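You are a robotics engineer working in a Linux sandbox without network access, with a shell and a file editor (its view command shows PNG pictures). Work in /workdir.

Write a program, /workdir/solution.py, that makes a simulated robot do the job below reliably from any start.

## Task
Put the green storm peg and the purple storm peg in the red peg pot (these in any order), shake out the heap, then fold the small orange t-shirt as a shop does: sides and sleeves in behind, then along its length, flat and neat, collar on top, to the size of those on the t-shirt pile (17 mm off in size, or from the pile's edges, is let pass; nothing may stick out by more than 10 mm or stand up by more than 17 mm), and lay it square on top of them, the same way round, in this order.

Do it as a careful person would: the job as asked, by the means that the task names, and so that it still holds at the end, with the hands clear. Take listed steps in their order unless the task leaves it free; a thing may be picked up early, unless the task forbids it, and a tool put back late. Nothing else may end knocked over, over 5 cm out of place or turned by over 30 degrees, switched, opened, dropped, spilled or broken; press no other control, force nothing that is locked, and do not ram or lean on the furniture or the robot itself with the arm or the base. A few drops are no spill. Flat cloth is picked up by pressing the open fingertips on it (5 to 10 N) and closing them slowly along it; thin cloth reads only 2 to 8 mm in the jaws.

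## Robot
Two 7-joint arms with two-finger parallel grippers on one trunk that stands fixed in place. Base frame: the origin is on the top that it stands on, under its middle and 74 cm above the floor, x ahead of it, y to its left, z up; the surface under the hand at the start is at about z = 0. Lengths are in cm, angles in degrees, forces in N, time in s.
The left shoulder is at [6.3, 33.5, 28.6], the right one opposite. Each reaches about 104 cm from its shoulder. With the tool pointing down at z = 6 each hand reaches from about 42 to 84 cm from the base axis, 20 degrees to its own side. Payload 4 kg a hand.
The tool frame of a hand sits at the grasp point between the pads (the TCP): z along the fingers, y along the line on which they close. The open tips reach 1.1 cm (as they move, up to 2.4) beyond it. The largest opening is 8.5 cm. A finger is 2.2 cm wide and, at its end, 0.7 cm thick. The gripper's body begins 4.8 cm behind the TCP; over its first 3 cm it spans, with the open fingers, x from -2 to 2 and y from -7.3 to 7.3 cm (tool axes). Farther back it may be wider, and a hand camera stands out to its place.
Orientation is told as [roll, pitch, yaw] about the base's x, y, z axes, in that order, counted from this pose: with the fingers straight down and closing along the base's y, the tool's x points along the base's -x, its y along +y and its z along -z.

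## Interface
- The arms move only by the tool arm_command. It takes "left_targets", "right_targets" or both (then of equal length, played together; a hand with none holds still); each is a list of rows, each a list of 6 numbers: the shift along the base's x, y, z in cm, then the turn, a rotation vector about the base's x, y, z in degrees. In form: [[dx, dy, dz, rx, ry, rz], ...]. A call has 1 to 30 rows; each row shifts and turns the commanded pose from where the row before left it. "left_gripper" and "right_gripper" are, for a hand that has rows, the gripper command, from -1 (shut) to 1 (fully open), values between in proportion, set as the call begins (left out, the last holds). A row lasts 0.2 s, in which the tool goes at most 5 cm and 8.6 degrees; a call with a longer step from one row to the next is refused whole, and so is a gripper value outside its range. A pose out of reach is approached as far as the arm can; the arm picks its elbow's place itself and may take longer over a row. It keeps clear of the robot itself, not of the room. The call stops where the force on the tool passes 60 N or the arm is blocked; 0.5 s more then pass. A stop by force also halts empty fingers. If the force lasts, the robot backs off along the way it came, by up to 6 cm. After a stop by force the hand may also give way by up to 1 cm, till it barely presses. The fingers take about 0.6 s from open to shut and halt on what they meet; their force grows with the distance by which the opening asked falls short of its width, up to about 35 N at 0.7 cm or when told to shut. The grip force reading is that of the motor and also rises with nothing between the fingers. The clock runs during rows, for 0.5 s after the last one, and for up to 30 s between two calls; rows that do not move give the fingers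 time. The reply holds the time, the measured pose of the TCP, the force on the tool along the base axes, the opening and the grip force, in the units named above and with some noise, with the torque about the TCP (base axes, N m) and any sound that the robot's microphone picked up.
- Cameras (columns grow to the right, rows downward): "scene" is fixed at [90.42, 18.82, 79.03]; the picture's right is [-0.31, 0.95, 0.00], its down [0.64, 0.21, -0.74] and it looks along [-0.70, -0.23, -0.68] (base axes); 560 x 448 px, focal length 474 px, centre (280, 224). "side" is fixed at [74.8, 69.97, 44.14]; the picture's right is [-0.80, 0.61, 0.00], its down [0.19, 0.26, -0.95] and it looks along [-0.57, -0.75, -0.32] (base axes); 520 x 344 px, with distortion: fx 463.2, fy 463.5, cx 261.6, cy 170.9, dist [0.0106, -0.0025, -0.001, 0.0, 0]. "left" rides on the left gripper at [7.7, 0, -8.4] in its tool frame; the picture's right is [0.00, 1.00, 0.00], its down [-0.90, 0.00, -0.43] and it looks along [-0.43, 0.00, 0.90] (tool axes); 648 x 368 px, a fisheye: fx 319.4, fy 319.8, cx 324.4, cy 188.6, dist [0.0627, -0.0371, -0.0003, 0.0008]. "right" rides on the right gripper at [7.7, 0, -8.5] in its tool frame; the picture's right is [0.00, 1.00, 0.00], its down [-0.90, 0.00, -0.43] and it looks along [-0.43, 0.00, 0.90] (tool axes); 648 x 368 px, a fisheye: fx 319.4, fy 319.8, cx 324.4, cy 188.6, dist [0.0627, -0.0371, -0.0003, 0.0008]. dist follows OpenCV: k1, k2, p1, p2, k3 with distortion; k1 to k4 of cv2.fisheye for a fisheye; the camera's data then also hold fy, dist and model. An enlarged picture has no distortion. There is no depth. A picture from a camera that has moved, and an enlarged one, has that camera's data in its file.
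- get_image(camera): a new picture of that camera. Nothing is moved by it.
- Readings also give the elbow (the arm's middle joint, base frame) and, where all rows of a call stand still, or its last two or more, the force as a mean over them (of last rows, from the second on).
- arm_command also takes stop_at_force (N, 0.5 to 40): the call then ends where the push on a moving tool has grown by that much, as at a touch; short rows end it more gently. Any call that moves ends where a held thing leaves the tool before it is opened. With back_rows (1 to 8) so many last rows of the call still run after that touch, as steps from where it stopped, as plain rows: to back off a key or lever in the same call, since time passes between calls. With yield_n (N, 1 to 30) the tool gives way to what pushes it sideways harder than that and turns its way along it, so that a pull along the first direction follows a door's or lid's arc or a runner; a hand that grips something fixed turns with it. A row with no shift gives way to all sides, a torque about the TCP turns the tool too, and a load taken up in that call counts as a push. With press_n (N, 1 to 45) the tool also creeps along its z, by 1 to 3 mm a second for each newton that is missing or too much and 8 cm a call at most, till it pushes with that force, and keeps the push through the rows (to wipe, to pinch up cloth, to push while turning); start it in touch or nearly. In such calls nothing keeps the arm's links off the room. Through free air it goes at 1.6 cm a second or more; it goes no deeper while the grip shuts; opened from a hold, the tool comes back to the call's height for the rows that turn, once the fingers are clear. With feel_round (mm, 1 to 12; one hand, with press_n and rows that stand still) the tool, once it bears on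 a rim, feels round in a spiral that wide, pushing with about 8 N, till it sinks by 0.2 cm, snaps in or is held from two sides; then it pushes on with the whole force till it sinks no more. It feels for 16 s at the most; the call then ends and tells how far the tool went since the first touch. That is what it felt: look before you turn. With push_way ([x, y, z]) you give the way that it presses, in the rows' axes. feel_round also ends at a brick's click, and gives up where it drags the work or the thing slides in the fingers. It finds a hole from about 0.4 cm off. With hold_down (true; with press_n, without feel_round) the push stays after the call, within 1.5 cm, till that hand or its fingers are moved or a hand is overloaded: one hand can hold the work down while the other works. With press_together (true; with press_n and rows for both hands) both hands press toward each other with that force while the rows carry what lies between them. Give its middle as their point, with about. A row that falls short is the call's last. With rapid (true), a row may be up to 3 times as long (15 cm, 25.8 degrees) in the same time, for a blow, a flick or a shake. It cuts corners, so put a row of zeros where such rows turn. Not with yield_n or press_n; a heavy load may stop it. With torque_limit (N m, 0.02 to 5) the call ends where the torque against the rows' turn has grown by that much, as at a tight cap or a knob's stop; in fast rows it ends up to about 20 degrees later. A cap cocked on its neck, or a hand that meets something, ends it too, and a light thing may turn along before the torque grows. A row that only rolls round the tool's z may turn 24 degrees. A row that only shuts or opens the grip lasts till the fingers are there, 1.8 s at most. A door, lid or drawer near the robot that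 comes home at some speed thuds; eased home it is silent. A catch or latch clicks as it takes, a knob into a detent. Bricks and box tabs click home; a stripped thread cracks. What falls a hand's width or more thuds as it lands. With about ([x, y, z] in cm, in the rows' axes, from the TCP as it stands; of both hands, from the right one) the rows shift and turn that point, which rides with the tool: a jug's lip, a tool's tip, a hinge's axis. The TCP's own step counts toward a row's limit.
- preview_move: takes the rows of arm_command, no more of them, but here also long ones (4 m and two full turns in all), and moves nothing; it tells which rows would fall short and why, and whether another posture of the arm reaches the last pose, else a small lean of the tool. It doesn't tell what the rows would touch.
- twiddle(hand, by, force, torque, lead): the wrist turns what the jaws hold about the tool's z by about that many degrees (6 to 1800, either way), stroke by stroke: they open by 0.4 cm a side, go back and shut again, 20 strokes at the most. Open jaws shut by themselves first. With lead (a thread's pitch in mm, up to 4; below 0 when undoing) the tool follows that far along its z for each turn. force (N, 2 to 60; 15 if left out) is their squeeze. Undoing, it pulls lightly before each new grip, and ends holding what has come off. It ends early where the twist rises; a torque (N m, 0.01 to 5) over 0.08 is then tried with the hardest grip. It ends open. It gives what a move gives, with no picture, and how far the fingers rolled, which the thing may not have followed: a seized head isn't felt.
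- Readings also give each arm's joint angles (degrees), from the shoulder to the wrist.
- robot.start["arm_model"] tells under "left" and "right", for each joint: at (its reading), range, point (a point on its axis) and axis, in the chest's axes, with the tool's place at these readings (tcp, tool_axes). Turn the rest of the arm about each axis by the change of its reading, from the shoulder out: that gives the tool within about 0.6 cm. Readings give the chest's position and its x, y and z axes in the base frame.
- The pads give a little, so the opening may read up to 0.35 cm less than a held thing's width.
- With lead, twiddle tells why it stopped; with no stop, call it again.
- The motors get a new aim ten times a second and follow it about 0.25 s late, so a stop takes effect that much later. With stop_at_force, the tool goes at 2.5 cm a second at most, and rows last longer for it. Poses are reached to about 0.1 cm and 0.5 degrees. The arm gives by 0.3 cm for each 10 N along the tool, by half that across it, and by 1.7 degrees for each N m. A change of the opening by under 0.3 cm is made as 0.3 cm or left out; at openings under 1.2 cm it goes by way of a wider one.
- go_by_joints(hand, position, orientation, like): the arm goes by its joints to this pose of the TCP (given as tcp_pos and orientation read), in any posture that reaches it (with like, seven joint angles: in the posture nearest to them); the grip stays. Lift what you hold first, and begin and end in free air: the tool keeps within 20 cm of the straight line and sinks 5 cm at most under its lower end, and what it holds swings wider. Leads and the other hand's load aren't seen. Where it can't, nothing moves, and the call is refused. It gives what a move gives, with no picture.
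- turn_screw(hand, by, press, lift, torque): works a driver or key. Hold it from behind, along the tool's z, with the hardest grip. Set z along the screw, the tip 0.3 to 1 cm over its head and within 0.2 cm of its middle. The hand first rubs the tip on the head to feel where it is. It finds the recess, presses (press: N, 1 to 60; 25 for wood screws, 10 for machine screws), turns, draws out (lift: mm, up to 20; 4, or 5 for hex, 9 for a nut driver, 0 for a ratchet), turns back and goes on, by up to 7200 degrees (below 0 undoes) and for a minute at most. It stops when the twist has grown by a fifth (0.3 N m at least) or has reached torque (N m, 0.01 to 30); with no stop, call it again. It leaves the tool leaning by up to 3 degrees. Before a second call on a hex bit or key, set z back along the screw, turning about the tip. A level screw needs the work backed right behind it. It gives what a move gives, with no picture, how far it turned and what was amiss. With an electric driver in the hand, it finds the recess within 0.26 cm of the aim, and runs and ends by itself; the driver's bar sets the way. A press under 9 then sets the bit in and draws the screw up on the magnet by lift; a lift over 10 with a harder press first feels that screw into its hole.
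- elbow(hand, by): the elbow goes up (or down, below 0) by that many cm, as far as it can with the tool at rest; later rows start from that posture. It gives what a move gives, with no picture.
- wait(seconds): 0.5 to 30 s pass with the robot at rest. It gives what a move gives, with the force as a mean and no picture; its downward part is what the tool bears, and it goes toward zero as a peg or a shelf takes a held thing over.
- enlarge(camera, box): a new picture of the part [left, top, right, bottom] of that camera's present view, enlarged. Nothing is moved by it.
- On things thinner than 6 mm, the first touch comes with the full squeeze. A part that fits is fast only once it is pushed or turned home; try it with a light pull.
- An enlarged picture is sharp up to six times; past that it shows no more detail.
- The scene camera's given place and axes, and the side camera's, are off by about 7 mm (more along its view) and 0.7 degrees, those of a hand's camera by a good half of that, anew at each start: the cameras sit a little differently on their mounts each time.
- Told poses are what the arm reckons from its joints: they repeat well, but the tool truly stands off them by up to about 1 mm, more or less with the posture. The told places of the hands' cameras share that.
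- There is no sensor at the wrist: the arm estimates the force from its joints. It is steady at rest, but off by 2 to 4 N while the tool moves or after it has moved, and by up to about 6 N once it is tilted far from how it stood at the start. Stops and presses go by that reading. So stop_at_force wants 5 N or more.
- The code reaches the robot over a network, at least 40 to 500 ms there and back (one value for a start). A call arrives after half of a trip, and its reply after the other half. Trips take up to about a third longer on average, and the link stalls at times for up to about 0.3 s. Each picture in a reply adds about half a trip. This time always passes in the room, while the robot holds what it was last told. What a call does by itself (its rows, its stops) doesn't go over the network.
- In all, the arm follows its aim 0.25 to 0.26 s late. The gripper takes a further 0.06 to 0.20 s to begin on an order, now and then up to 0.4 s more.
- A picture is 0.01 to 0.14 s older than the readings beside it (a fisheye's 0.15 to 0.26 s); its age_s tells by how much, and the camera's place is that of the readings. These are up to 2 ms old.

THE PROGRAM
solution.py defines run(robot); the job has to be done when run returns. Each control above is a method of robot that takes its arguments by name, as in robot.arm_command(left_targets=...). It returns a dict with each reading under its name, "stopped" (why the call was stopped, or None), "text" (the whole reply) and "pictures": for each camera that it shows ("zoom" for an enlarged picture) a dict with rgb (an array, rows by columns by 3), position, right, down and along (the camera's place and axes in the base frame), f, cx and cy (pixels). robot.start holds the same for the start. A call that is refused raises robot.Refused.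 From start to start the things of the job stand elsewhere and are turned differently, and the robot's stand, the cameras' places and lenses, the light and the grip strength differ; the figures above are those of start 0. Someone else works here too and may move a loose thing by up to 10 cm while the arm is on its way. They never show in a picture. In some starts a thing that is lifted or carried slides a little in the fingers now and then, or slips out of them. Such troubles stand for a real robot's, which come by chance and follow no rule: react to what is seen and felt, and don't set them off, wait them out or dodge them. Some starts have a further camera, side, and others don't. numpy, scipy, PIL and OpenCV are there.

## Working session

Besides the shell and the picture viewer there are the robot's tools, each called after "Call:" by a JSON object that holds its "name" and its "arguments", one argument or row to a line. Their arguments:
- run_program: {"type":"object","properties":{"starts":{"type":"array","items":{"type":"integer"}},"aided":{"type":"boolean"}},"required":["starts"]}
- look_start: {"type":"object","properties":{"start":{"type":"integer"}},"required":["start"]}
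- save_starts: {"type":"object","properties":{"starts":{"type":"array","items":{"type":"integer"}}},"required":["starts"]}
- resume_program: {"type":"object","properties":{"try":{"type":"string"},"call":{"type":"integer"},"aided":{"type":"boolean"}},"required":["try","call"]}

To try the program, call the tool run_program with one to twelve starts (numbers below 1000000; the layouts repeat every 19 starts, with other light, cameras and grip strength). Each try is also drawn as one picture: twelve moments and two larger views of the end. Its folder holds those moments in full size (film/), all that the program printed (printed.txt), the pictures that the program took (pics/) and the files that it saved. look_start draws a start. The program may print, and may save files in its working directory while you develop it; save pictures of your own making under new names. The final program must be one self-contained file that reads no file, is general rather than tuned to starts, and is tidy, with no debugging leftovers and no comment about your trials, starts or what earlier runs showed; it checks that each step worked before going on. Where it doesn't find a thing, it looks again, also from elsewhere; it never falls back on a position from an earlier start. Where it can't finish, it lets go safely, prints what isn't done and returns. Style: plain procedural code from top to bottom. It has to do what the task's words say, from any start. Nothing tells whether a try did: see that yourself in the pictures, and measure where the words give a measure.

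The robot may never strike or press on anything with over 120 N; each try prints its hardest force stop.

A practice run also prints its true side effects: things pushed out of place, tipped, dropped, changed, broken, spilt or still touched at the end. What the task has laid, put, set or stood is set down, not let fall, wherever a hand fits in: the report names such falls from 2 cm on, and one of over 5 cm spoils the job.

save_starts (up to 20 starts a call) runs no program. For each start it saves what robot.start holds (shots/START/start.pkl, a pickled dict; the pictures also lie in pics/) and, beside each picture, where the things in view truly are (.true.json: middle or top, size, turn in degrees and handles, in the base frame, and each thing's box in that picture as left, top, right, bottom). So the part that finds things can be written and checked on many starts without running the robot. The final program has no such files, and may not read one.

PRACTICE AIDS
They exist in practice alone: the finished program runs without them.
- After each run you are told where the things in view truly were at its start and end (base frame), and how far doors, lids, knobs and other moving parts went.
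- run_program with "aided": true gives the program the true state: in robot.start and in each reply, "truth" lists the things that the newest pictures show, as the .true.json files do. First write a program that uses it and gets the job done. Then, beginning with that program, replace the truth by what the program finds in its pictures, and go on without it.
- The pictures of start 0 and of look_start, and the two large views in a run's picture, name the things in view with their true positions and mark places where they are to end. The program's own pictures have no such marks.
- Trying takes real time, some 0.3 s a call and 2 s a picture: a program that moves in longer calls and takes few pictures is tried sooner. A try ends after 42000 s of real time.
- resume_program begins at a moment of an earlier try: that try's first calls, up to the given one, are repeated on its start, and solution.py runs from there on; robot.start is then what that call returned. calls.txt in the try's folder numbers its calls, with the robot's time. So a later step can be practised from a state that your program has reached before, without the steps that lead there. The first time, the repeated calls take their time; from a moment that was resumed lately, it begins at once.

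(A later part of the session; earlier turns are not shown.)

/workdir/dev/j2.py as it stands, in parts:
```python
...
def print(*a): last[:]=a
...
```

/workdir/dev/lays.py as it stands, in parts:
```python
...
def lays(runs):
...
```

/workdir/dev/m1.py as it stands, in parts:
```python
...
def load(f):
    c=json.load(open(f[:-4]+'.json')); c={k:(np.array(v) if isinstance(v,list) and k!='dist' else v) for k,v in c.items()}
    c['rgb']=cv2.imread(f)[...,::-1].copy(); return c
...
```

```bash
cd /workdir/dev; cat > l2.py <<'E'
import sys,numpy as np
from lays import lays
np.set_printoptions(precision=1,suppress=True,linewidth=250)
for c in sorted(lays(sys.argv[1:]),key=lambda c:c['pile'].real):
    loc=lambda a:(a[:,0]+1j*a[:,1]-c['pile'])/c['collar']
    if 'pre' not in c or 'post' not in c: continue
    a,b=loc(c['pre']),loc(c['post'])
    lean=[l for l in open(c['d']+'/log.txt') if l.startswith('hang')][-1].split()[-1]
    print(c['d'][14:].replace('start',''),'pile',c['pile'],'@%.0f'%np.angle(c['collar']*-1j,deg=True),'lean',lean,'len',c['length'],'sz',c['size'],'hang',c['hang'],'pre',a.real,'post',b.real,'side %.1f %.1f'%(a.imag[:4].mean(),b.imag[:4].mean()),'first',c['J'][0][1],'last',c['J'][-1][1],'star %.1f'%c['J'][-1][3].real)
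E
python3 l2.py 022 023 024; grep -n "lay_on_pile" ../runs/024_start934/log.txt | cut -c1-330 | tail -22
```

```text
023_858 pile (27.9+48.6j) @92 lean -8.3 len 24.6 sz 23.0 hang 14.8 pre [3.6 2.6 0.7 0.3 0.4] post [6.5 6.  0.8 1.3 9.1] side -1.0 -0.9 first [-0.6 -0.7  0.2 -0.2] last [ 0.1 -0.3  0.  -0.2] star -4.3
024_922 pile (28.3+45.3j) @105 lean -8.0 len 23.7 sz 22.8 hang 14.5 pre [ 2.9  2.2  0.3 -0.6  1.2] post [ 8.1  8.5  0.1 -0.6  8.7] side -0.2 -0.3 first [-1.4 -0.5 -0.2  1. ] last [-0.2 -0.3 -0.1  1.1] star -5.8
024_934 pile (28.3+48.6j) @91 lean -10.8 len 23.2 sz 23.0 hang 14.0 pre [ 4.9  4.5  0.  -0.7  0.5] post [ 8.4  6.4  0.2 -0.6  7.2] side 0.1 -0.0 first [-2.2 -0.1  1.5 -0.4] last [-0.3  0.   1.3  0.2] star -6.2
022_763 pile (28.4+48.2j) @94 lean -3.1 len 24.1 sz 22.8 hang 15.0 pre [ 4.   3.7  0.8 -0.   1.2] post [7.5 7.  0.8 0.2 6.9] side 0.3 0.3 first [-1.9 -1.1  0.4  0.1] last [ 0.1 -1.1  0.3 -0. ] star -5.6
023_903 pile (28.4+45.2j) @105 lean -5.0 len 23.8 sz 22.8 hang 15.4 pre [ 4.   4.  -2.3 -0.1  1.3] post [ 6.5  6.1 -2.3 -0.3  8.6] side -0.9 -0.6 first [-1.7  0.2 -0.1  0.5] last [0.2 0.1 0.8 1.4] star -3.1
023_906 pile (28.6+50.3j) @70 lean -11.6 len 23.2 sz 22.8 hang 15.1 pre [ 4.1  2.5  0.3 -0.5  1.5] post [ 7.8  9.1  1.8  1.7 10.7] side 0.8 0.5 first [ 1.1 -2.8  0.9 -0.1] last [ 0.6 -2.   0.8 -0.2] star -2.9
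023_891 pile (28.7+47.1j) @83 lean -11.8 len 24.7 sz 22.9 hang 14.7 pre [ 2.5  2.9  2.1 -0.4 -0.2] post [7.7 7.3 2.2 0.5 8.1] side 0.2 0.4 first [-0.3 -0.9 -0.7 -0. ] last [-0.3 -0.9 -0.7 -0. ] star -3.7
022_808 pile (28.8+45.5j) @106 lean -1.5 len 23.9 sz 22.5 hang 14.8 pre [2.7 3.3 2.4 1.3 1.1] post [ 8.4  8.6  2.5  1.8 11.4] side -0.2 0.0 first [ 0.7 -1.2  0.6 -0.2] last [ 0.3 -1.   1.  -0.3] star -4.9
022_808 pile (28.8+45.5j) @107 lean -1.5 len 24.1 sz 22.6 hang 15.2 pre [4.1 4.6 1.9 0.4 1.6] post [ 8.2  8.1  2.1  1.2 11.8] side -0.7 -0.6 first [ 0.9 -1.6  1.1 -0.1] last [ 0.7 -1.5  1.1 -0. ] star -3.9
024_948 pile (28.9+47.4j) @83 lean -12.6 len 23.4 sz 22.8 hang 14.6 pre [2.9 2.6 2.  0.2 1.3] post [ 9.1  9.3  2.2  1.5 10.5] side 0.4 0.3 first [ 0.1 -1.9  0.3  0.3] last [ 0.1 -1.6  0.2  0.3] star -3.9
022_834 pile (29.1+47.3j) @84 lean -8.0 len 25.2 sz 23.0 hang 16.2 pre [5.1 5.1 1.7 1.9 2.6] post [5.9 7.7 2.5 3.3 9. ] side -0.3 -0.2 first [ 0.4 -2.7  0.7  0.1] last [ 1.9 -2.   0.4  0.2] star -2.5
024_919 pile (30.9+50.1j) @86 lean -7.6 len 23.3 sz 22.8 hang 14.2 pre [ 2.9  5.2  1.7 -1.9  0.7] post [ 8.8  8.   2.5 -1.   9.5] side 0.5 1.0 first [-0.5 -0.7  0.5  0.1] last [-0.6 -0.5  0.4  0.1] star -5.7
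022_786 pile (31.1+49.3j) @90 lean -0.7 len 24.9 sz 23.0 hang 15.9 pre [5.4 5.2 3.1 2.6 2. ] post [ 7.7  8.1  3.4  3.  11.5] side 1.4 1.4 first [ 1.2 -1.4  1.3 -1. ] last [ 1.  -1.2  1.1 -0.7] star -3.9
023_888 pile (31.2+41.6j) @78 lean -6.7 len 24.2 sz 23.2 hang 15.2 pre [ 2.1  3.  -3.6 -0.3  1.3] post [ 8.2  5.6 -3.5  0.2  8.2] side -0.8 -0.7 first [-1.  -0.2  0.4 -0.1] last [-0.3 -0.3  0.  -0.1] star -5.4
024_926 pile (31.4+41.4j) @78 lean -8.0 len 22.9 sz 22.3 hang 13.9 pre [ 1.7  2.3  0.6 -0.2  0.4] post [ 8.5  9.1  0.6 -0.1  9.6] side 0.0 0.3 first [-0.1 -0.9  0.2 -0.1] last [-0.1 -0.6  0.3 -0.2] star -5.6
022_812 pile (31.8+41.6j) @79 lean -2.5 len 24.0 sz 22.6 hang 15.1 pre [4.6 4.8 1.9 0.2 1.9] post [7.4 6.6 1.8 0.4 7.4] side 0.6 0.6 first [-1.5 -0.4 -0.2 -0.4] last [-0.4 -0.1 -0.3 -0.1] star -5.3
024_921 pile (32.1+50.8j) @119 lean 0.0 len 23.5 sz 22.5 hang 14.6 pre [ 4.3  2.6  1.  -0.   1.3] post [ 8.4  8.9  1.  -0.1  9.3] side 0.6 0.7 first [-1.3 -0.1  1.1 -0. ] last [-1.3  0.3  1.1  0.1] star -6.9
023_899 pile (32.7+43.3j) @113 lean 0.0 len 24.1 sz 22.8 hang 15.3 pre [ 3.4  4.2 -1.3 -1.3  1.2] post [ 7.4  5.8 -1.2 -1.3  9. ] side 0.3 0.3 first [-1.1  0.   0.3  0.4] last [-1.3  0.2  0.5  0.5] star -6.4
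022_823 pile (33+43.6j) @115 lean 0.0 len 25.1 sz 22.9 hang 16.3 pre [ 5.2 -6.2  0.  -0.9  3.3] post [ 6.4 -6.2  0.1 -0.9 10.4] side 3.9 3.9 first [ 0.4  1.3  1.3 -0.3] last [ 0.1  1.3  1.1 -0.2] star -4.7
024_932 pile (33.4+48.7j) @119 lean 0.0 len 24.1 sz 22.9 hang 15.2 pre [ 6.9  5.1 -1.1  0.   2.1] post [ 7.4  6.4 -1.1  0.1  8.3] side -0.6 -0.7 first [-1.6 -0.2 -0.1 -0.1] last [-1.4  0.3 -0.2 -0. ] star -6.3
022_780 pile (33.7+48.7j) @121 lean 0.0 len 24.2 sz 22.8 hang 15.5 pre [ 4.5  4.9  0.6 -0.1  1.8] post [ 6.1  7.1  0.6  0.3 10.4] side 0.9 0.9 first [-0.1  0.3  0.4  0.6] last [-0.3  0.7  0.5  0.6] star -5.1
024_928 pile (34.2+51j) @95 lean 0.0 len 23.2 sz 22.9 hang 14.3 pre [2.1 2.2 1.1 0.6 1.3] post [8.6 8.1 0.9 0.7 8.4] side 0.6 0.6 first [-1.5  0.2  0.6 -0.9] last [-1.2  0.4  0.6 -0.8] star -7.2
024_916 pile (34.6+37.2j) @110 lean 0.0 len 23.1 sz 22.6 hang 13.7 pre [ 1.2 -0.  -0.5 -2.2 -0.1] post [ 8.8  9.6 -0.5 -2.1  8.8] side -0.1 0.2 first [-1.4 -0.6 -0.5  0.5] last [-1.  -0.3 -0.3  0.3] star -6.8
022_800 pile (35.5+49.2j) @70 lean 0.0 len 24.9 sz 22.9 hang 15.7 pre [5.5 5.5 2.6 0.8 1.9] post [ 7.7  6.5  3.4  3.9 12.9] side 1.2 1.4 first [ 2.2 -2.5  2.  -1.3] last [ 1.7 -2.2  2.  -1.1] star -0.6
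023_857 pile (35.5+48.9j) @69 lean 0.0 len 23.8 sz 22.9 hang 15.4 pre [4.1 5.5 1.5 1.8 1.2] post [7.7 7.3 1.6 2.  6.4] side 0.7 0.8 first [-2.1 -0.4 -0.9 -0.1] last [ 0.2 -0.7 -0.8  0.3] star -4.3
022_800 pile (35.6+49j) @71 lean 0.0 len 24.9 sz 23.0 hang 16.0 pre [5.4 5.4 2.4 0.7 2.6] post [ 5.7  7.1  2.3  0.9 10.6] side 1.5 1.6 first [ 0.5 -0.4  0.2 -0.4] last [ 0.4 -0.1 -0.  -0.3] star -4.8
024_942 pile (35.8+43.1j) @85 lean -0.6 len 24.3 sz 23.0 hang 15.1 pre [4.3 5.3 2.3 0.7 1.5] post [ 7.6  7.4  2.2  0.8 10.2] side 0.8 0.9 first [-0.1 -1.3 -0.3 -0.3] last [-0.2 -1.2 -0.4 -0.4] star -5.3
024_943 pile (35.8+42.6j) @94 lean 0.0 len 23.6 sz 22.8 hang 14.5 pre [ 3.5  3.7 -0.2  0.4  0.9] post [ 8.2  8.1 -0.2  0.6 10.1] side -0.3 -0.5 first [-0.2 -0.7  0.4  0.4] last [-0.6 -0.5  0.3  0.5] star -5.8
023_867 pile (35.9+42.4j) @94 lean 0.0 len 25.4 sz 22.7 hang 15.5 pre [5.6 3.3 3.4 0.7 1. ] post [ 5.8  3.8  3.4  1.2 11.7] side 0.5 0.6 first [ 1.  -1.  -0.2  0.2] last [ 0.7 -0.7 -0.4  0.1] star -2.3
022_791 pile (36.2+42.5j) @95 lean 0.0 len 24.2 sz 22.8 hang 15.1 pre [ 6.6  6.2  2.2 -1.   1.4] post [8.5 8.2 3.7 0.7 7.1] side 0.6 0.8 first [-1.  -1.5  0.1 -0.2] last [ 1.1 -1.4  0.2  0.1] star -4.0
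023_874 pile (37.2+47.1j) @86 lean 0.0 len 24.1 sz 23.1 hang 15.3 pre [4.5 3.5 0.6 1.2 1.6] post [6.9 8.  1.1 2.2 9.7] side 0.3 0.5 first [-0.6  0.8  0.2  0.5] last [-0.6  1.   0.1  0.5] star -5.9
022_760 pile (37.3+46.9j) @87 lean 0.0 len 23.8 sz 23.1 hang 14.7 pre [ 2.7  2.3  2.  -0.6  1. ] post [ 8.7  9.8  2.1 -0.   6.2] side 0.5 0.3 first [-1.4 -1.6 -0.3  0.1] last [-0.2 -1.3 -0.5  0.3] star -5.2
022_760 pile (37.4+47j) @87 lean 0.0 len 24.2 sz 23.1 hang 15.3 pre [ 4.7  5.7 -2.4 -1.3  1.7] post [ 8.7  8.8 -1.6 -0.2  9.7] side -1.5 -0.9 first [ 0.  -1.1  1.  -0.4] last [-0.1 -0.7  0.9 -0.1] star -5.2
023_879 pile (39.6+42.5j) @95 lean 0.0 len 23.7 sz 22.7 hang 15.5 pre [-8.1  3.4  0.4 -1.4  1.5] post [-7.9  7.1  0.4 -1.6  8.8] side -3.1 -3.0 first [-1.1  1.8 -0.1  1.4] last [-0.8  2.1 -0.3  1.6] star -5.3
024_936 pile (39.7+42.5j) @94 lean 0.0 len 23.7 sz 22.8 hang 14.8 pre [ 4.2  3.5  0.6 -1.3  1.6] post [ 7.8  7.8  0.5 -1.2  9. ] side 0.8 0.9 first [-1.4 -0.1  0.3 -0.7] last [-1.5  0.2  0.2 -0.5] star -6.3
022_822 pile (40.1+42.4j) @96 lean 0.0 len 24.6 sz 22.6 hang 15.8 pre [5.7 5.1 1.7 2.  2.2] post [ 6.5  8.   2.2  3.2 11.3] side -0.0 0.0 first [ 1.8 -1.4 -0.3  0.4] last [ 1.5 -1.1 -0.   0.6] star -3.5
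022_822 pile (40.2+42.4j) @95 lean 0.0 len 25.1 sz 22.6 hang 16.4 pre [-1.   4.9  1.6 -0.3  3.4] post [-1.   4.9  1.6 -0.3 12.3] side -1.5 -1.4 first [ 1.5 -0.4 -0.8  1.1] last [ 0.8  0.1 -1.   1.5] star -3.3
023_911 pile (40.3+37.3j) @99 lean 0.0 len 24.4 sz 22.7 hang 15.0 pre [ 4.1  4.  -0.5 -1.7  1.3] post [ 5.   7.2 -0.5 -1.8  9.2] side 0.3 0.3 first [-1.1  0.8 -0.3  0.8] last [-1.3  1.3 -0.2  0.6] star -6.6
022_778 pile (40.6+37.2j) @101 lean 0.0 len 23.6 sz 22.6 hang 14.6 pre [3.7 3.1 1.8 0.6 0.7] post [8.8 8.7 2.1 1.5 6.8] side 0.1 -0.0 first [-1.6 -2.1  0.5  0.2] last [ 0.4 -1.5  0.4  0.1] star -4.4
186:171 lay_on_pile/take_stock/glance/swing_to t 348.7 real 3427   L[31.9,22,47.9,179.9,13.9,-0.1] w8.52 F[-1,0,-1] q[9,-12,-15,82,2,97,-23]
187:172 shelve_shirt/lay_on_pile/take_stock/picture left pot [26.2, -25.6] 0 own [[47.5, -4.9, 1.7], [43.7, 0.3, 3.3], [42.0, -2.3, 2.3], [41.4, -2.5, 1.2]] neck [51.7, -2.8, 0.2] open 0.3 top 5.5 
188:173 shelve_shirt/lay_on_pile/take_stock/picture right pot [26.2, -25.6] 0 own [[47.5, -4.9, 1.7], [43.7, 0.3, 3.3], [42.0, -2.3, 2.3], [41.4, -2.5, 1.2]] neck [51.7, -2.8, 0.2] open 0.3 top 5.5 
190:175 lay_on_pile/look/look/picture right pot [26.2, -25.6] 0 pile [28.0, 48.7, 5.2] 92.0 own [[47.5, -4.9, 1.7], [43.7, 0.3, 3.3], [42.0, -2.3, 2.3], [41.4, -2.5, 1.2]] neck [51.7, -2.8, 0.2] open 0.3 top 5.5 
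191:176 shelve_shirt/lay_on_pile/look/snap scene pot [26.2, -25.6] 0 pile [28.0, 48.7, 5.2] 92.0 own [[47.5, -4.9, 1.7], [43.7, 0.3, 3.3], [42.0, -2.3, 2.3], [41.4, -2.5, 1.2]] neck [51.7, -2.8, 0.2] open 0.3 top 5.5 
193:177 lay_on_pile/close_ups/glance/move t 354.6 real 3441   R[41,1.8,35.1,180.2,7,-6.4] w8.52 F[0,1,0] q[48,26,-6,62,12,93,-52]
194:178 shelve_shirt/lay_on_pile/close_ups right pot [26.2, -25.6] 0 pile [28.0, 48.7, 5.2] 92.0 own [[47.5, -4.9, 1.7], [43.7, 0.3, 3.3], [42.0, -2.3, 2.3], [41.4, -2.5, 1.2]] neck [51.7, -2.8, 0.2] open 0.3 top 5.5 
195:179 lay_on_pile/close_ups/glance/move t 357.0 real 3446   R[32.6,-5.8,34.9,179.9,21,6.4] w8.52 F[1,2,-1] q[48,-4,-8,103,14,65,-61]
196:180 shelve_shirt/lay_on_pile/close_ups right pot [26.2, -25.6] 0 pile [28.0, 48.7, 5.2] 92.0 own [[47.5, -4.9, 1.7], [43.7, 0.3, 3.3], [42.0, -2.3, 2.3], [41.4, -2.5, 1.2]] neck [51.7, -2.8, 0.2] open 0.3 top 5.5 
198:181 shelve_shirt/lay_on_pile/glance/move t 362.2 real 3459   L[36,16,30.1,230.4,0.1,0.1] w8.52 F[-1,-1,0] q[72,6,48,99,-4,77,-74] R[36,-12,30.1,250.3,-0.2,0.1] w8.52 F[0,1,1] q[24,9,-12,94,2,77,34]
200:183 lay_on_pile/pinch/come_down/move t 366.0 real 3478   L[47.5,4.8,1.4,267.7,-4.2,0.3] w7.84 F[0,1,1] q[55,52,39,91,-39,56,-90] R[46.8,-9.3,1.6,267.7,-3.4,15.6] w7.84 F[0,0,1] q[8,43,-16,104,-9,31,76]
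201:184 shelve_shirt/lay_on_pile/pinch/come_down t 367.6 real 3513   L[47.4,4.8,-0,267.7,-4.4,0.2] w7.88 F[0,0,3] q[55,53,38,91,-40,55,-89] R[46.7,-8.9,0.2,267.8,-3.4,15.5] w7.84 F[0,1,0] q[9,45,-16,105,-9,29,75]
202:185 shelve_shirt/lay_on_pile/pinch/come_down t 369.6 real 3569   L[47.3,4.8,-0.3,267.6,-4.8,0.2] w7.88 F[-2,0,9] q[54,53,38,91,-40,55,-89] R[46.9,-8.6,-0.4,267.8,-2.9,15.2] w7.88 F[0,-1,8] q[10,46,-16,105,-9,28,75]
203:186 shelve_shirt/lay_on_pile/pinch/grip t 373.1 real 3682   L[47.5,4.6,0.6,267.9,-4,-0.2] w0.6 F[-1,-1,10] q[55,52,38,91,-40,55,-89] R[46.9,-8.7,0.7,267.9,-3.4,15.8] w0.84 F[-2,2,12] q[9,45,-16,104,-9,30,75]
204:187 lay_on_pile/carry_both/carry/move t 376.3 real 3779   L[36.4,5.5,26.8,267.3,0,0.4] w0.56 F[-1,-2,-1] q[82,20,56,93,-17,76,-111] R[35.7,-9,26.7,267.8,0.6,14.8] w0.8 F[-1,4,-1] q[10,6,-20,106,-12,61,64]
205:188 shelve_shirt/lay_on_pile/snap scene pot [26.2, -25.6] 0 own [[34.9, -3.5, 30.8], [33.7, 2.5, 27.4], [33.8, -2.3, 23.4], [35.3, -2.4, 22.4]] neck [37.8, -2.4, 26.2] open 0.1 top 30.8 
207:189 lay_on_pile/carry_both/carry/move t 381.5 real 3917   L[40.8,55.9,22.3,271.1,-0,0.3] w0.56 F[0,-1,0] q[10,26,63,98,-24,71,-32] R[41.2,41.7,22.2,270.9,6.3,28.5] w0.8 F[-1,2,0] q[58,58,-17,32,8,62,26]
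208:190 lay_on_pile/carry_both/carry/move t 384.8 real 4036   L[25.6,55.6,8.6,271.4,-10.5,-0.5] w0.56 F[1,-1,-1] q[0,33,59,124,-27,48,-16] R[26,41.4,8.7,270.9,-10.4,16.7] w0.8 F[0,2,1] q[64,68,-20,31,3,69,21]
209:191 shelve_shirt/lay_on_pile/release/snap scene pot [26.2, -25.6] 0 pile [28.0, 48.7, 5.2] 92.0 own [[23.4, 46.4, 12.3], [23.7, 51.9, 9.3], [28.3, 47.6, 6.6], [29.0, 48.0, 7.6]] neck [27.8, 48.1, 8.5] open 0.2 top 12.7 
210:192 lay_on_pile/release/release/move t 389.6 real 4159 stopped in row 15 (left hand): the arm was blocked (arm near the other arm); the commanded pose is now the measured one  L[15.8,55.5,15.7,271.3,-10.4,-0.1] w7.08 F[2,-1,-1] q[5,12,70,129,-2,51,-24] R[16,41.5,16.5,270.9,-10.2,17.3] w7.04 F[-2,0,4] q[70,58,-19,39,3,68,12]
212:194 shelve_shirt/lay_on_pile/move t 393.7 real 4167   L[23.8,55.7,30.6,271.3,-10.4,-0.1] w7.08 F[0,0,-1] q[0,3,47,101,5,84,-45] R[24,41.3,29.7,270.8,-8.3,26.3] w7.04 F[-1,1,-2] q[64,52,-21,31,1,75,17]
213:195 shelve_shirt/lay_on_pile/glance/move t 396.1 real 4170   R[44,0,35.1,230.3,0.2,0.1] w8.52 F[0,1,0] q[36,27,-9,59,4,94,6]
```

```bash
cd /workdir/dev; ls old; grep -l -i -E "nudge|def shift_on|def slide|def square" old/* *.py ../runs/0*_start*/solution.py 2>/dev/null | sed 's/_start.*//' | sort -u; for r in 010 012 014 016 018 020 022; do f=$(ls -d ../runs/${r}_start* 2>/dev/null| head -1); [ -n "$f" ] && echo $r $(grep -o "^def [a-z_]*" $f/solution.py | sed 's/def //' | tail -32 | tr '\n' ' '); done; grep -n "PILE_TOP =" p*.py
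```

```text
base.py
dbg.py
fake.py
p4_009.py
r010
r015
r018
r019
r021
r022
r023
r024
r_all_009.py
solution_025.py
vis.py
../runs/008
../runs/009
../runs/010
../runs/011
../runs/012
../runs/013
../runs/014
../runs/015
../runs/016
../runs/017
../runs/018
../runs/019
../runs/020
../runs/021
../runs/022
../runs/023
../runs/024
../runs/025
_b.py
before_tidy.py
old/solution_025.py
p3_pegs.py
010 come_down pinch carry carry_both release put_back drag inward take_tip shake_out lay_out lane home corner_of sided pull_straight spread fold_over fold_side side_line fold_sides fold_hem find_bundle lay_on_pile print truth snap release look finish inspect run
012 carry carry_both release clear aside put_back drag inward take_tip shake_out lay_out lane home corner_of sided pull_straight spread fold_over fold_side side_line fold_sides find_bundle fold_hem lay_on_pile close_ups print truth snap release look finish run
014 carry_both release clear aside put_back drag inward take_tip shake_out lay_out lane home corner_of sided pull_straight spread fold_over fold_side side_line fold_sides find_bundle fold_hem lay_on_pile close_ups print truth snap release look peek finish run
016 carry_both release clear aside put_back drag inward take_tip shake_out lay_out lane home corner_of sided pull_straight spread fold_over fold_side side_line fold_sides find_bundle fold_hem lay_on_pile close_ups print truth snap release look peek finish run
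018 put_back drag inward take_tip shake_out lay_out lane home corner_of sided pull_straight spread fold_over fold_side side_line fold_sides find_bundle ends_at fold_hem lay_on_pile close_ups relief inspect press_flat print truth snap release look peek finish run
020 aside put_back drag fetch inward take_tip shake_out lay_out lane home corner_of sided pull_straight spread fold_over fold_side side_line fold_sides find_bundle ends_at fold_hem find_hem lay_on_pile close_ups relief inspect faults_of press_flat print truth snap run
022 take_tip take_hold shake_out lay_out lane home corner_of sided pull_straight spread fold_over fold_side side_line fold_sides find_bundle ends_at fold_hem lay_on_pile close_ups relief inspect flaws_of press_flat print truth snap release look peek relief shelve_shirt run
p2_see.py:164:POT_RIM, POT_RADIUS, PILE_TOP = 6.4, 5.1, 6.3
```

```bash
cd /workdir/dev; grep -n -A28 "def over_pile" ../runs/024_start934/solution.py | head -40; for d in ../runs/024_start*; do echo $d $(grep "^hang" $d/log.txt); grep "lay_on_pile/release/release/move" $d/log.txt | cut -c40-330; done
```

```text
980:    def over_pile(along, z, lean=0):
981-        return held(pile + collar * (along - size / 2 + 0.1), PILE_TOP + z, -collar, lean)
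982-
983-    glance(robot, {"right": pose(36 - 12j, 30, 250), "left": pose(36 + 16j, 30, 230)})
984-    pinch(robot, held(point, 0.6, heading, -4), bite, 10)
985-    carry_both(robot, [held(point - back * heading, z, heading) for back, z in ((3, 9), (11, hang + 1), (11, PILE_TOP + hang + 7))], step=3)
986-    snap(robot, point - 12 * heading, 40, 20)
987-    brush = pleat + 1.2
988-    lean = np.clip(1.8 * (over_pile(hang + brush, 0)["right"][0] - 22), -20, 0)  # keeps the right arm off the trunk and the left arm
989-    print("hang", hang, "end", pile + collar * (hang - size / 2 + 0.1), "lean", lean)
990-    carry_both(robot, [over_pile(-1.3, hang + 7), over_pile(-1.3, hang + 2)], step=3)
991-    carry_both(robot, [over_pile(-1.3, hang), over_pile(0.28 * hang, 0.83 * hang), over_pile(hang - 3, 5, lean / 2), over_pile(hang, 1.7 - lean / 20, lean)], step=2)
992-    release(robot, HANDS, 7, brush * collar)
993-    move(robot, {h: [raised(pose_of(h), 10) + pose(-8 * collar, 0, 0)] for h in HANDS})
994-    glance(robot, {"right": pose(44, 35, 230)})
995-
996-
997-FINE = 10  # pixels per cm in close views
998-PATCH = (np.arange(-17 * FINE, 17 * FINE)[:, None] + 1j * np.arange(-15 * FINE, 15 * FINE)) / FINE
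999-
1000-
1001-def close_ups(robot, hand, point, heading, z, yaw):
1002-    """Two enlarged pictures of a place, from above two opposite corners."""
1003-    cams = []
1004-    for shift in (heading * (4 + 4j), heading * (-4 - 4j)):
1005-        glance(robot, {hand: pose(point + 4.5 * turn(yaw) + shift, z + 33, yaw, -14 * turn(yaw) - 1.7 * shift)})
1006-        cams.append(remounted(robot.enlarge(camera=hand, box=[209, 3, 439, 233])["pictures"]["zoom"], mounts[hand]))
1007-    return cams
1008-
../runs/024_start916 hang 13.7 end (32.3+36.4j) lean 0.0
347.3 real 4179   L[20.6,39.6,20.1,290.6,-0.4,0.1] w6.99 F[-1,-2,-2] q[32,-23,38,136,15,63,-114] R[25.6,26.3,20,290.5,-5.1,13.9] w7.05 F[0,0,0] q[50,42,-34,68,15,63,31]
../runs/024_start919 hang 14.2 end (28+50.3j) lean -7.6
397.9 real 4805   L[18.7,58,20.5,266.4,-7.6,0.5] w7.04 F[1,0,0] q[-5,6,56,119,2,61,-27] R[17.9,43.8,20.5,266.6,-5.1,20.6] w7.0 F[0,0,0] q[72,59,-20,32,9,71,5]
../runs/024_start921 hang 14.6 end (29.2+49.1j) lean 0.0
383.9 real 4658   L[17.2,50.6,19.9,299.4,0.2,-0.1] w7.0 F[0,0,0] q[49,20,130,132,-17,62,-28] R[24,38.1,20,299.2,-4.4,21.5] w7.03 F[0,1,0] q[58,52,-33,51,19,62,38]
../runs/024_start922 hang 14.5 end (25.1+44.5j) lean -8.0
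324.8 real 4016   L[13.8,48.8,20.5,285.1,-7.4,-1.8] w6.99 F[-2,2,-2] q[-31,-9,20,131,9,64,-59] R[17.6,34.9,20.4,285.3,-11.8,12.2] w7.04 F[1,1,-1] q[64,53,-27,45,7,76,25]
../runs/024_start926 hang 13.9 end (28.6+42j) lean -8.0
552.2 real 5724   L[20.5,51,20.4,258.2,-7.7,1.5] w7.05 F[0,1,1] q[4,-3,45,126,9,62,-42] R[17.5,37,20.3,258,-4.5,15.9] w7.05 F[-1,1,1] q[68,50,-24,49,12,68,-7]
../runs/024_start928 hang 14.3 end (31.2+50.8j) lean 0.0
581.2 real 6038   L[20.7,57,20.1,275.3,0,0.0] w6.99 F[-1,0,0] q[12,3,76,122,-4,57,-30] R[22.2,42.6,19.9,275.2,0.3,20.4] w7.08 F[0,1,-2] q[70,57,-20,37,14,68,14]
../runs/024_start932 hang 15.2 end (30+46.8j) lean 0.0
323.5 real 3761   L[18,48.3,19.9,299.4,-0.1,0.2] w7.04 F[1,-1,-1] q[58,22,135,134,-17,63,-32] R[25,35.8,20.1,299.4,-5.1,18.7] w7.01 F[0,2,-1] q[57,52,-32,51,17,65,40]
../runs/024_start934 hang 14.0 end (25.7+48.5j) lean -10.8
389.6 real 4159 stopped in row 15 (left hand): the arm was blocked (arm near the other arm); the commanded pose is now the measured one  L[15.8,55.5,15.7,271.3,-10.4,-0.1] w7.08 F[2,-1,-1] q[5,12,70,129,-2,51,-24] R[16,41.5,16.5,270.9,-10.2,17.3] w7.04 F[-2,0,4] q[70,58,-19,39,3,68,12]
../runs/024_start936 hang 14.8 end (36.2+42.2j) lean 0.0
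354.9 real 4540   L[25.9,48.6,20,274.1,0.1,0.0] w6.99 F[0,-2,0] q[32,-7,66,126,8,57,-65] R[26.9,34.4,20,274,-1,14.9] w7.09 F[0,0,-1] q[65,49,-12,49,4,69,21]
../runs/024_start942 hang 15.1 end (32.1+43.4j) lean -0.6
341.3 real 4308   L[22.8,51.3,19.9,265.4,-0.5,0.1] w7.0 F[0,-1,-1] q[21,-7,63,127,8,57,-48] R[21.6,37.1,20.1,265.5,0.6,15.0] w7.1 F[0,0,1] q[74,50,-6,47,2,69,8]
../runs/024_start943 hang 14.5 end (32.6+42.4j) lean 0.0
478.2 real 5492   L[22.4,48.9,20,273.5,0.1,0.5] w7.04 F[-1,-1,1] q[25,-14,58,130,14,58,-69] R[23.1,34.6,19.9,273.5,-1.2,15.0] w7.04 F[1,-1,-2] q[65,48,-20,53,11,66,14]
../runs/024_start948 hang 14.6 end (25.6+47.8j) lean -12.6
341.7 real 4022 stopped in row 15 (left hand): the arm was blocked (arm near the other arm); the commanded pose is now the measured one  L[16.9,56.1,16.4,262.6,-12.1,1.9] w7.05 F[0,1,1] q[-3,10,56,127,4,52,-27] R[15.1,42.3,17.1,262.5,-10.4,17.5] w6.99 F[-1,1,2] q[71,60,-22,36,6,70,1]
```

```bash
cd /workdir/dev; for f in ../runs/024_start934/solution.py ../solution.py ../runs/023_start858/solution.py; do echo "=== $f"; awk '/^def release/,/^def aside/' $f | head -9; grep -n "short = " $f; awk '/^def lay_on_pile/,/^FINE/' $f | grep -E "shoulders|pleat|hang|lean"; done; head -1 ../runs/024_start9*/log.txt | grep -v "^$" | paste - - | cut -c1-150
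```

```text
=== ../runs/024_start934/solution.py
def release(robot, hands, width=3.5, wipe=0j, away=0j):
    """Open the jaws, brush out the pleat that they held, and rise."""
    here = {h: pose_of(h) for h in hands}
    move(robot, {h: [p, p, p, p + pose(wipe, 0, 0), p + pose(wipe + away, 5, 0), p + pose(wipe + away, 12, 0)] for h, p in here.items()},
         {h: width for h in hands}, step=[1, 1, 1, 1.5, 2.5, 4.4])
    lift(robot, hands, min(p[2] for p in here.values()) + 12)


def aside(hand):
947:    short = min(2 * table["pile"][2] + hem, 3.7) + V["short"]  # the roll of the fold and the pleat take up some length
    """Take the bundle up by its shoulders and hem together, and lay it over on to its other face."""
    shoulders = np.mean([ends_at(own, GRIP_LINE * SIDE[h])[1] for h in HANDS])
    pleat = np.clip(shoulders - hem + 3, 8.6, 9.6)
    bite = min(pleat - 0.8, 8.3)
    point, hang = middle + heading * (shoulders - pleat + bite / 2), length / 2 + shoulders - pleat + 0.4
    print("ends", shoulders, "pleat", pleat)  #D
    def held(point, z, way, lean=0):
        return {h: pose(point + 1j * way * GRIP_LINE * SIDE[h], z, 270 + np.angle(way, deg=True), (lean + 15j * (h == "right")) * way) for h in HANDS}
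    def over_pile(along, z, lean=0):
        return held(pile + collar * (along - size / 2 + 0.1), PILE_TOP + z, -collar, lean)
    carry_both(robot, [held(point - back * heading, z, heading) for back, z in ((3, 9), (11, hang + 1), (11, PILE_TOP + hang + 7))], step=3)
    brush = pleat + 1.2
    lean = np.clip(1.8 * (over_pile(hang + brush, 0)["right"][0] - 22), -20, 0)  # keeps the right arm off the trunk and the left arm
    print("hang", hang, "end", pile + collar * (hang - size / 2 + 0.1), "lean", lean)
    carry_both(robot, [over_pile(-1.3, hang + 7), over_pile(-1.3, hang + 2)], step=3)
    carry_both(robot, [over_pile(-1.3, hang), over_pile(0.28 * hang, 0.83 * hang), over_pile(hang - 3, 5, lean / 2), over_pile(hang, 1.7 - lean / 20, lean)], step=2)
=== ../solution.py
def release(robot, hands, width=3.5, wipe=0j, away=0j):
    """Open the jaws, brush out the pleat that they held, and rise."""
    here = {h: pose_of(h) for h in hands}
    shifts = [pose(0j, 0, 0)] * 3 + [pose(wipe, 0, 0), pose(wipe + away, 5, 0), pose(wipe + away, 12, 0)]
    move(robot, {h: p + shifts for h, p in here.items()}, {h: width for h in hands}, step=[1, 1, 1, 1.5, 2.5, 4.4])
    lift(robot, hands, min(p[2] for p in here.values()) + 12)


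def aside(hand):
964:    short = min(2 * table["pile"][2] + hem, 3.7) + 9.6  # the roll of the fold and the pleat take up some length
    """Take the bundle up by its shoulders and hem together, and lay it over on to its other face."""
    shoulders = np.mean([ends_at(own, GRIP_LINE * SIDE[h])[1] for h in HANDS])
    pleat = np.clip(shoulders - hem + 3.4, 8.7, 9.6)
    bite = min(pleat - 0.8, 8.3)
    point, hang = middle + heading * (shoulders - pleat + bite / 2), length / 2 + shoulders - pleat + 0.4
    def held(point, z, way, lean=0):
                        (lean + 15j * (h == "right")) * way) for h in HANDS}
    def over_pile(along, z, lean=0):
        return held(pile + collar * (along - size / 2 + 0.25), PILE_TOP + z, -collar, lean)
    rising = (3, 9), (11, hang + 1), (11, PILE_TOP + hang + 7)
    brush = pleat + 1.2
    lean = np.clip(1.8 * (over_pile(hang + brush, 0)["right"][0] - 22), -20, 0)  # keeps the right arm off the trunk
    carry_both(robot, [over_pile(-1.3, hang + 7), over_pile(-1.3, hang + 2)], step=3)
    carry_both(robot, [over_pile(-1.3, hang), over_pile(0.28 * hang, 0.83 * hang),
                       over_pile(hang - 3, 5, lean / 2), over_pile(hang, 1.7 - lean / 20, lean)], step=2)
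=== ../runs/023_start858/solution.py
def release(robot, hands, width=3.5, wipe=0j, away=0j):
    """Open the jaws, brush out the pleat that they held, and rise."""
    here = {h: pose_of(h) for h in hands}
    move(robot, {h: [p, p, p, p + pose(wipe, 0, 0), p + pose(wipe + away, 5, 0), p + pose(wipe + away, 12, 0)] for h, p in here.items()},
         {h: width for h in hands}, step=[1, 1, 1, 1.5, 2.5, 4.4])
    lift(robot, hands, min(p[2] for p in here.values()) + 12)


def aside(hand):
947:    short = min(2 * table["pile"][2] + hem + 9.1, 12.8)  # the roll of the fold and the pleat take up some length
    """Take the bundle up by its shoulders and hem together, and lay it over on to its other face."""
    shoulders = np.mean([ends_at(own, GRIP_LINE * SIDE[h])[1] for h in HANDS])
    pleat = np.clip(shoulders - hem + 3, 7.9, 9.6)
    bite = min(pleat - 0.8, 8.3)
    point, hang = middle + heading * (shoulders - pleat + bite / 2), length / 2 + shoulders - pleat + 0.4
    print("ends", shoulders, "pleat", pleat)  #D
    def held(point, z, way, lean=0):
        return {h: pose(point + 1j * way * GRIP_LINE * SIDE[h], z, 270 + np.angle(way, deg=True), (lean + 15j * (h == "right")) * way) for h in HANDS}
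    def over_pile(along, z, lean=0):
        return held(pile + collar * (along - size / 2 - 0.5), PILE_TOP + z, -collar, lean)
    carry_both(robot, [held(point - back * heading, z, heading) for back, z in ((3, 9), (11, hang + 1), (11, PILE_TOP + hang + 7))], step=3)
    brush = pleat - 1.3 + (V["gap"] - 3) / 2 + V["extra"]
    lean = np.clip(1.8 * (over_pile(hang + brush, 0)["right"][0] - 21), -20, 0)  # keeps the right wrist off the left arm
    print("hang", hang, "end", pile + collar * (hang - size / 2 - 0.5), "lean", lean)
    carry_both(robot, [over_pile(-1.3, hang + 7), over_pile(-1.3, hang + 2)], step=3)
    carry_both(robot, [over_pile(-1.3, hang), over_pile(0.28 * hang, 0.83 * hang), over_pile(hang - 3, 5, lean / 2), over_pile(hang, 1.6, lean)], step=2)
==> ../runs/024_start916/log.txt <==	{'height': 2.6, 'opening': 5, 'wipe': 3.5, 'short': 7.9}
==> ../runs/024_start919/log.txt <==	{'height': 2.6, 'opening': 5, 'wipe': 3.5, 'short': 7.9}
==> ../runs/024_start921/log.txt <==	{'height': 2.6, 'opening': 5, 'wipe': 3.5, 'short': 7.9}
==> ../runs/024_start922/log.txt <==	{'height': 2.6, 'opening': 5, 'wipe': 3.5, 'short': 7.9}
==> ../runs/024_start926/log.txt <==	{'height': 2.6, 'opening': 5, 'wipe': 3.5, 'short': 7.9}
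==> ../runs/024_start928/log.txt <==	{'height': 2.6, 'opening': 5, 'wipe': 3.5, 'short': 7.9}
==> ../runs/024_start932/log.txt <==	{'height': 2.3, 'opening': 4, 'wipe': 2.5, 'short': 8.5}
==> ../runs/024_start934/log.txt <==	{'height': 2.3, 'opening': 4, 'wipe': 2.5, 'short': 8.5}
==> ../runs/024_start936/log.txt <==	{'height': 2.3, 'opening': 4, 'wipe': 2.5, 'short': 8.5}
==> ../runs/024_start942/log.txt <==	{'height': 2.3, 'opening': 4, 'wipe': 2.5, 'short': 8.5}
==> ../runs/024_start943/log.txt <==	{'height': 2.3, 'opening': 4, 'wipe': 2.5, 'short': 8.5}
==> ../runs/024_start948/log.txt <==	{'height': 2.3, 'opening': 4, 'wipe': 2.5, 'short': 8.5}
```

```bash
cd /workdir/dev; grep -h -E "press_(down|flat)/(move|grip)" ../runs/024_start9{34,48,16,22}/log.txt | sed 's/ real [0-9]*//; s/ q\[.*//' | cut -c1-150 | head -40; cat > l3.py <<'E'
import pickle,numpy as np
from lays import lays
R=[]
for run,sh in (('023',-0.5),('024',0.1)):
    for c in lays([run]):
        b=c['J'][-1][1]; R.append((c['pile'],c['collar'],sh,c['length']-c['size'],b,run))
for d,out in pickle.load(open('m_025.pkl','rb')).items():
    for n,a in enumerate(out):
        if n<2: R.append((a['pile'][0],a['pile'][1],0.25,a['bundle'][2]-a['pile'][2],a['res'][-1]['beyond'],'025'))
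X=[];Y=[]
for p,c,sh,ex,b,run in R:
    xr=(p+c*(13.5)+1j*c*7.1).real; lean=np.clip(1.8*(xr-22),-20,0)
    X.append([1,lean,np.angle(c*-1j,deg=True)-90,ex-1.3]); Y.append([(b[0]-b[1])/2-sh,b[0]+b[1],(b[2]-b[3])/2,b[2]+b[3],b[0]-sh,b[1]+sh])
X=np.array(X);Y=np.array(Y); np.set_printoptions(precision=3,suppress=True)
print(len(X),X[:,1].min())
for cols in ([0],[0,1],[0,2],[0,1,2],[0,1,2,3]):
    w=np.linalg.lstsq(X[:,cols],Y,rcond=None)[0]; print(cols); print(w); print('sd',(Y-X[:,cols]@w).std(0))
E
python3 l3.py
```

```text
200 shelve_shirt/neaten/press_down/move t 406.9   L[20.7,42.8,7.6,271.3,-8.4,-5.7] w3.48 F[0,0,4]
201 shelve_shirt/neaten/press_down/grip t 408.5   L[20.9,42.9,7.3,271.1,-7.7,-5.4] w3.6 F[4,-2,12]
203 shelve_shirt/neaten/press_down/move t 412.4   L[22.5,53.8,7.6,271.1,0.1,-0.2] w3.48 F[-1,0,0]
204 shelve_shirt/neaten/press_down/grip t 414.1   L[22.7,53.9,6.9,271,0.9,0.0] w3.56 F[2,0,12]
206 shelve_shirt/neaten/press_down/move t 417.8   L[21.4,48.8,7.6,271.1,-1.4,-1.6] w3.48 F[1,1,1]
207 shelve_shirt/neaten/press_down/grip t 419.5   L[21.5,48.9,6.9,271,-0.8,-1.5] w3.52 F[1,-2,12]
209 shelve_shirt/neaten/press_down/move t 423.4   L[33.3,52.7,7.5,271.1,-0,0.1] w3.48 F[-1,-1,2]
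210 shelve_shirt/neaten/press_down/grip t 425.0   L[33.4,52.8,7,271.1,0.2,0.2] w3.52 F[-1,0,12]
212 shelve_shirt/neaten/press_down/move t 429.4   L[31.1,48.2,7.5,271.1,-0,0.1] w3.48 F[-1,0,0]
213 shelve_shirt/neaten/press_down/grip t 431.0   L[31.1,48.3,7.1,271.1,-0,0.2] w3.52 F[-2,0,13]
215 shelve_shirt/neaten/press_down/move t 434.6   L[35.3,42.8,7.5,271.2,-0.4,-0.3] w3.48 F[0,0,0]
216 shelve_shirt/neaten/press_down/grip t 436.3   L[35.4,42.8,6.9,271.1,-0.3,-0.1] w3.52 F[0,0,14]
186 shelve_shirt/neaten/press_down/move t 357.8   L[36.4,52.8,7.6,262.4,-0.3,-0.3] w3.48 F[0,0,2]
187 shelve_shirt/neaten/press_down/grip t 359.3   L[36.4,52.9,6.9,262.4,-0.5,-0.0] w3.51 F[-1,-1,11]
189 shelve_shirt/neaten/press_down/move t 362.6   L[36.3,44.6,7.4,262.4,-0.1,0.0] w3.48 F[0,0,1]
190 shelve_shirt/neaten/press_down/grip t 364.1   L[36.4,44.6,6.8,262.3,-0.2,0.0] w3.51 F[0,0,14]
192 shelve_shirt/neaten/press_down/move t 367.5   L[34.2,39.9,7.5,262.5,0,-0.6] w3.48 F[1,1,0]
193 shelve_shirt/neaten/press_down/grip t 369.0   L[34.2,40,7,262.5,0.2,-0.4] w3.51 F[-1,0,14]
195 shelve_shirt/neaten/press_down/move t 372.9   L[31.9,54.5,7.5,262.4,-0.3,-0.2] w3.48 F[0,1,2]
196 shelve_shirt/neaten/press_down/grip t 374.5   L[32,54.5,7,262.3,0.1,-0.0] w3.51 F[-1,0,12]
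198 shelve_shirt/neaten/press_down/move t 377.7   L[30.2,50.7,7.5,262.9,-0.3,-0.2] w3.48 F[0,-1,2]
199 shelve_shirt/neaten/press_down/grip t 379.1   L[30.2,50.8,7.1,262.9,-0.5,-0.0] w3.51 F[0,0,13]
186 shelve_shirt/neaten/press_down/move t 359.2   L[26.1,38.9,7.5,290.5,-3.5,-1.1] w3.56 F[1,-1,1]
187 shelve_shirt/neaten/press_down/grip t 361.1   L[26.4,39,6.9,290.5,-2.9,-0.6] w3.65 F[2,-1,11]
189 shelve_shirt/neaten/press_down/move t 364.8   L[40,45.3,7.6,290.3,-0.2,-0.2] w3.51 F[-1,-1,1]
190 shelve_shirt/neaten/press_down/grip t 366.3   L[40,45.3,6.9,290.3,-0.2,-0.2] w3.56 F[0,-1,13]
192 shelve_shirt/neaten/press_down/move t 369.8   L[34.4,38,7.5,290.4,0.1,-0.1] w3.51 F[0,-2,2]
193 shelve_shirt/neaten/press_down/grip t 371.3   L[34.6,38.1,7.1,290.3,0.6,0.0] w3.65 F[-2,-1,14]
195 shelve_shirt/neaten/press_down/move t 374.9   L[43.4,36,7.5,290.4,-0.1,0.2] w3.51 F[0,-1,1]
196 shelve_shirt/neaten/press_down/grip t 376.3   L[43.5,36,6.9,290.4,0.1,0.0] w3.56 F[-3,0,14]
198 shelve_shirt/neaten/press_down/move t 379.5   L[41.8,32.1,7.5,290.4,-0.2,0.0] w3.51 F[-2,-1,0]
199 shelve_shirt/neaten/press_down/grip t 380.9   L[41.9,32,6.9,290.5,-0,0.1] w3.56 F[-2,0,13]
201 shelve_shirt/neaten/press_down/move t 384.6   L[30.2,35.4,7.4,290.4,-0.1,-0.1] w3.51 F[0,0,2]
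202 shelve_shirt/neaten/press_down/grip t 386.1   L[30.4,35.5,6.8,290.5,0.7,0.1] w3.59 F[1,-1,12]
208 shelve_shirt/neaten/press_down/move t 396.5   L[24.7,41.5,7.5,290.4,-4.6,-1.7] w3.48 F[-1,0,0]
209 shelve_shirt/neaten/press_down/grip t 397.9   L[24.9,41.6,6.9,290.3,-4,-1.8] w3.56 F[2,0,9]
211 shelve_shirt/neaten/press_down/move t 401.4   L[35.3,38.7,7.5,290.4,-0.1,0.1] w3.43 F[0,-2,4]
212 shelve_shirt/neaten/press_down/grip t 402.9   L[35.5,38.7,7.2,290.4,0.2,-0.0] w3.51 F[0,-1,14]
214 shelve_shirt/neaten/press_down/move t 406.6   L[34.7,29.8,7.5,290.4,-0.2,0.0] w3.48 F[0,-2,3]
215 shelve_shirt/neaten/press_down/grip t 408.1   L[34.7,29.7,6.9,290.4,-0,0.1] w3.48 F[-2,-2,11]
39 -15.636919051942858
[0]
[[ 0.158 -0.662  0.056  0.466 -0.173 -0.489]]
sd [0.677 0.619 0.386 0.657 0.709 0.778]
[0, 1]
[[-0.217 -0.56   0.     0.305 -0.497 -0.063]
 [-0.068  0.019 -0.01  -0.029 -0.059  0.078]]
sd [0.536 0.609 0.381 0.633 0.613 0.62 ]
[0, 2]
[[ 0.218 -0.67   0.06   0.459 -0.117 -0.553]
 [-0.031  0.004 -0.002  0.003 -0.029  0.033]]
sd [0.521 0.617 0.385 0.656 0.581 0.628]
[0, 1, 2]
[[-0.027 -0.55  -0.011  0.165 -0.302 -0.248]
 [-0.041  0.02  -0.012 -0.049 -0.031  0.051]
 [-0.021 -0.001  0.001  0.016 -0.022  0.021]]
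sd [0.479 0.609 0.381 0.608 0.56  0.574]
[0, 1, 2, 3]
[[-0.033 -0.554 -0.011  0.168 -0.309 -0.244]
 [-0.048  0.016 -0.012 -0.047 -0.041  0.056]
 [-0.02  -0.001  0.001  0.015 -0.021  0.02 ]
 [ 0.466  0.28  -0.022 -0.17   0.606 -0.325]]
sd [0.413 0.591 0.381 0.601 0.465 0.549]
```

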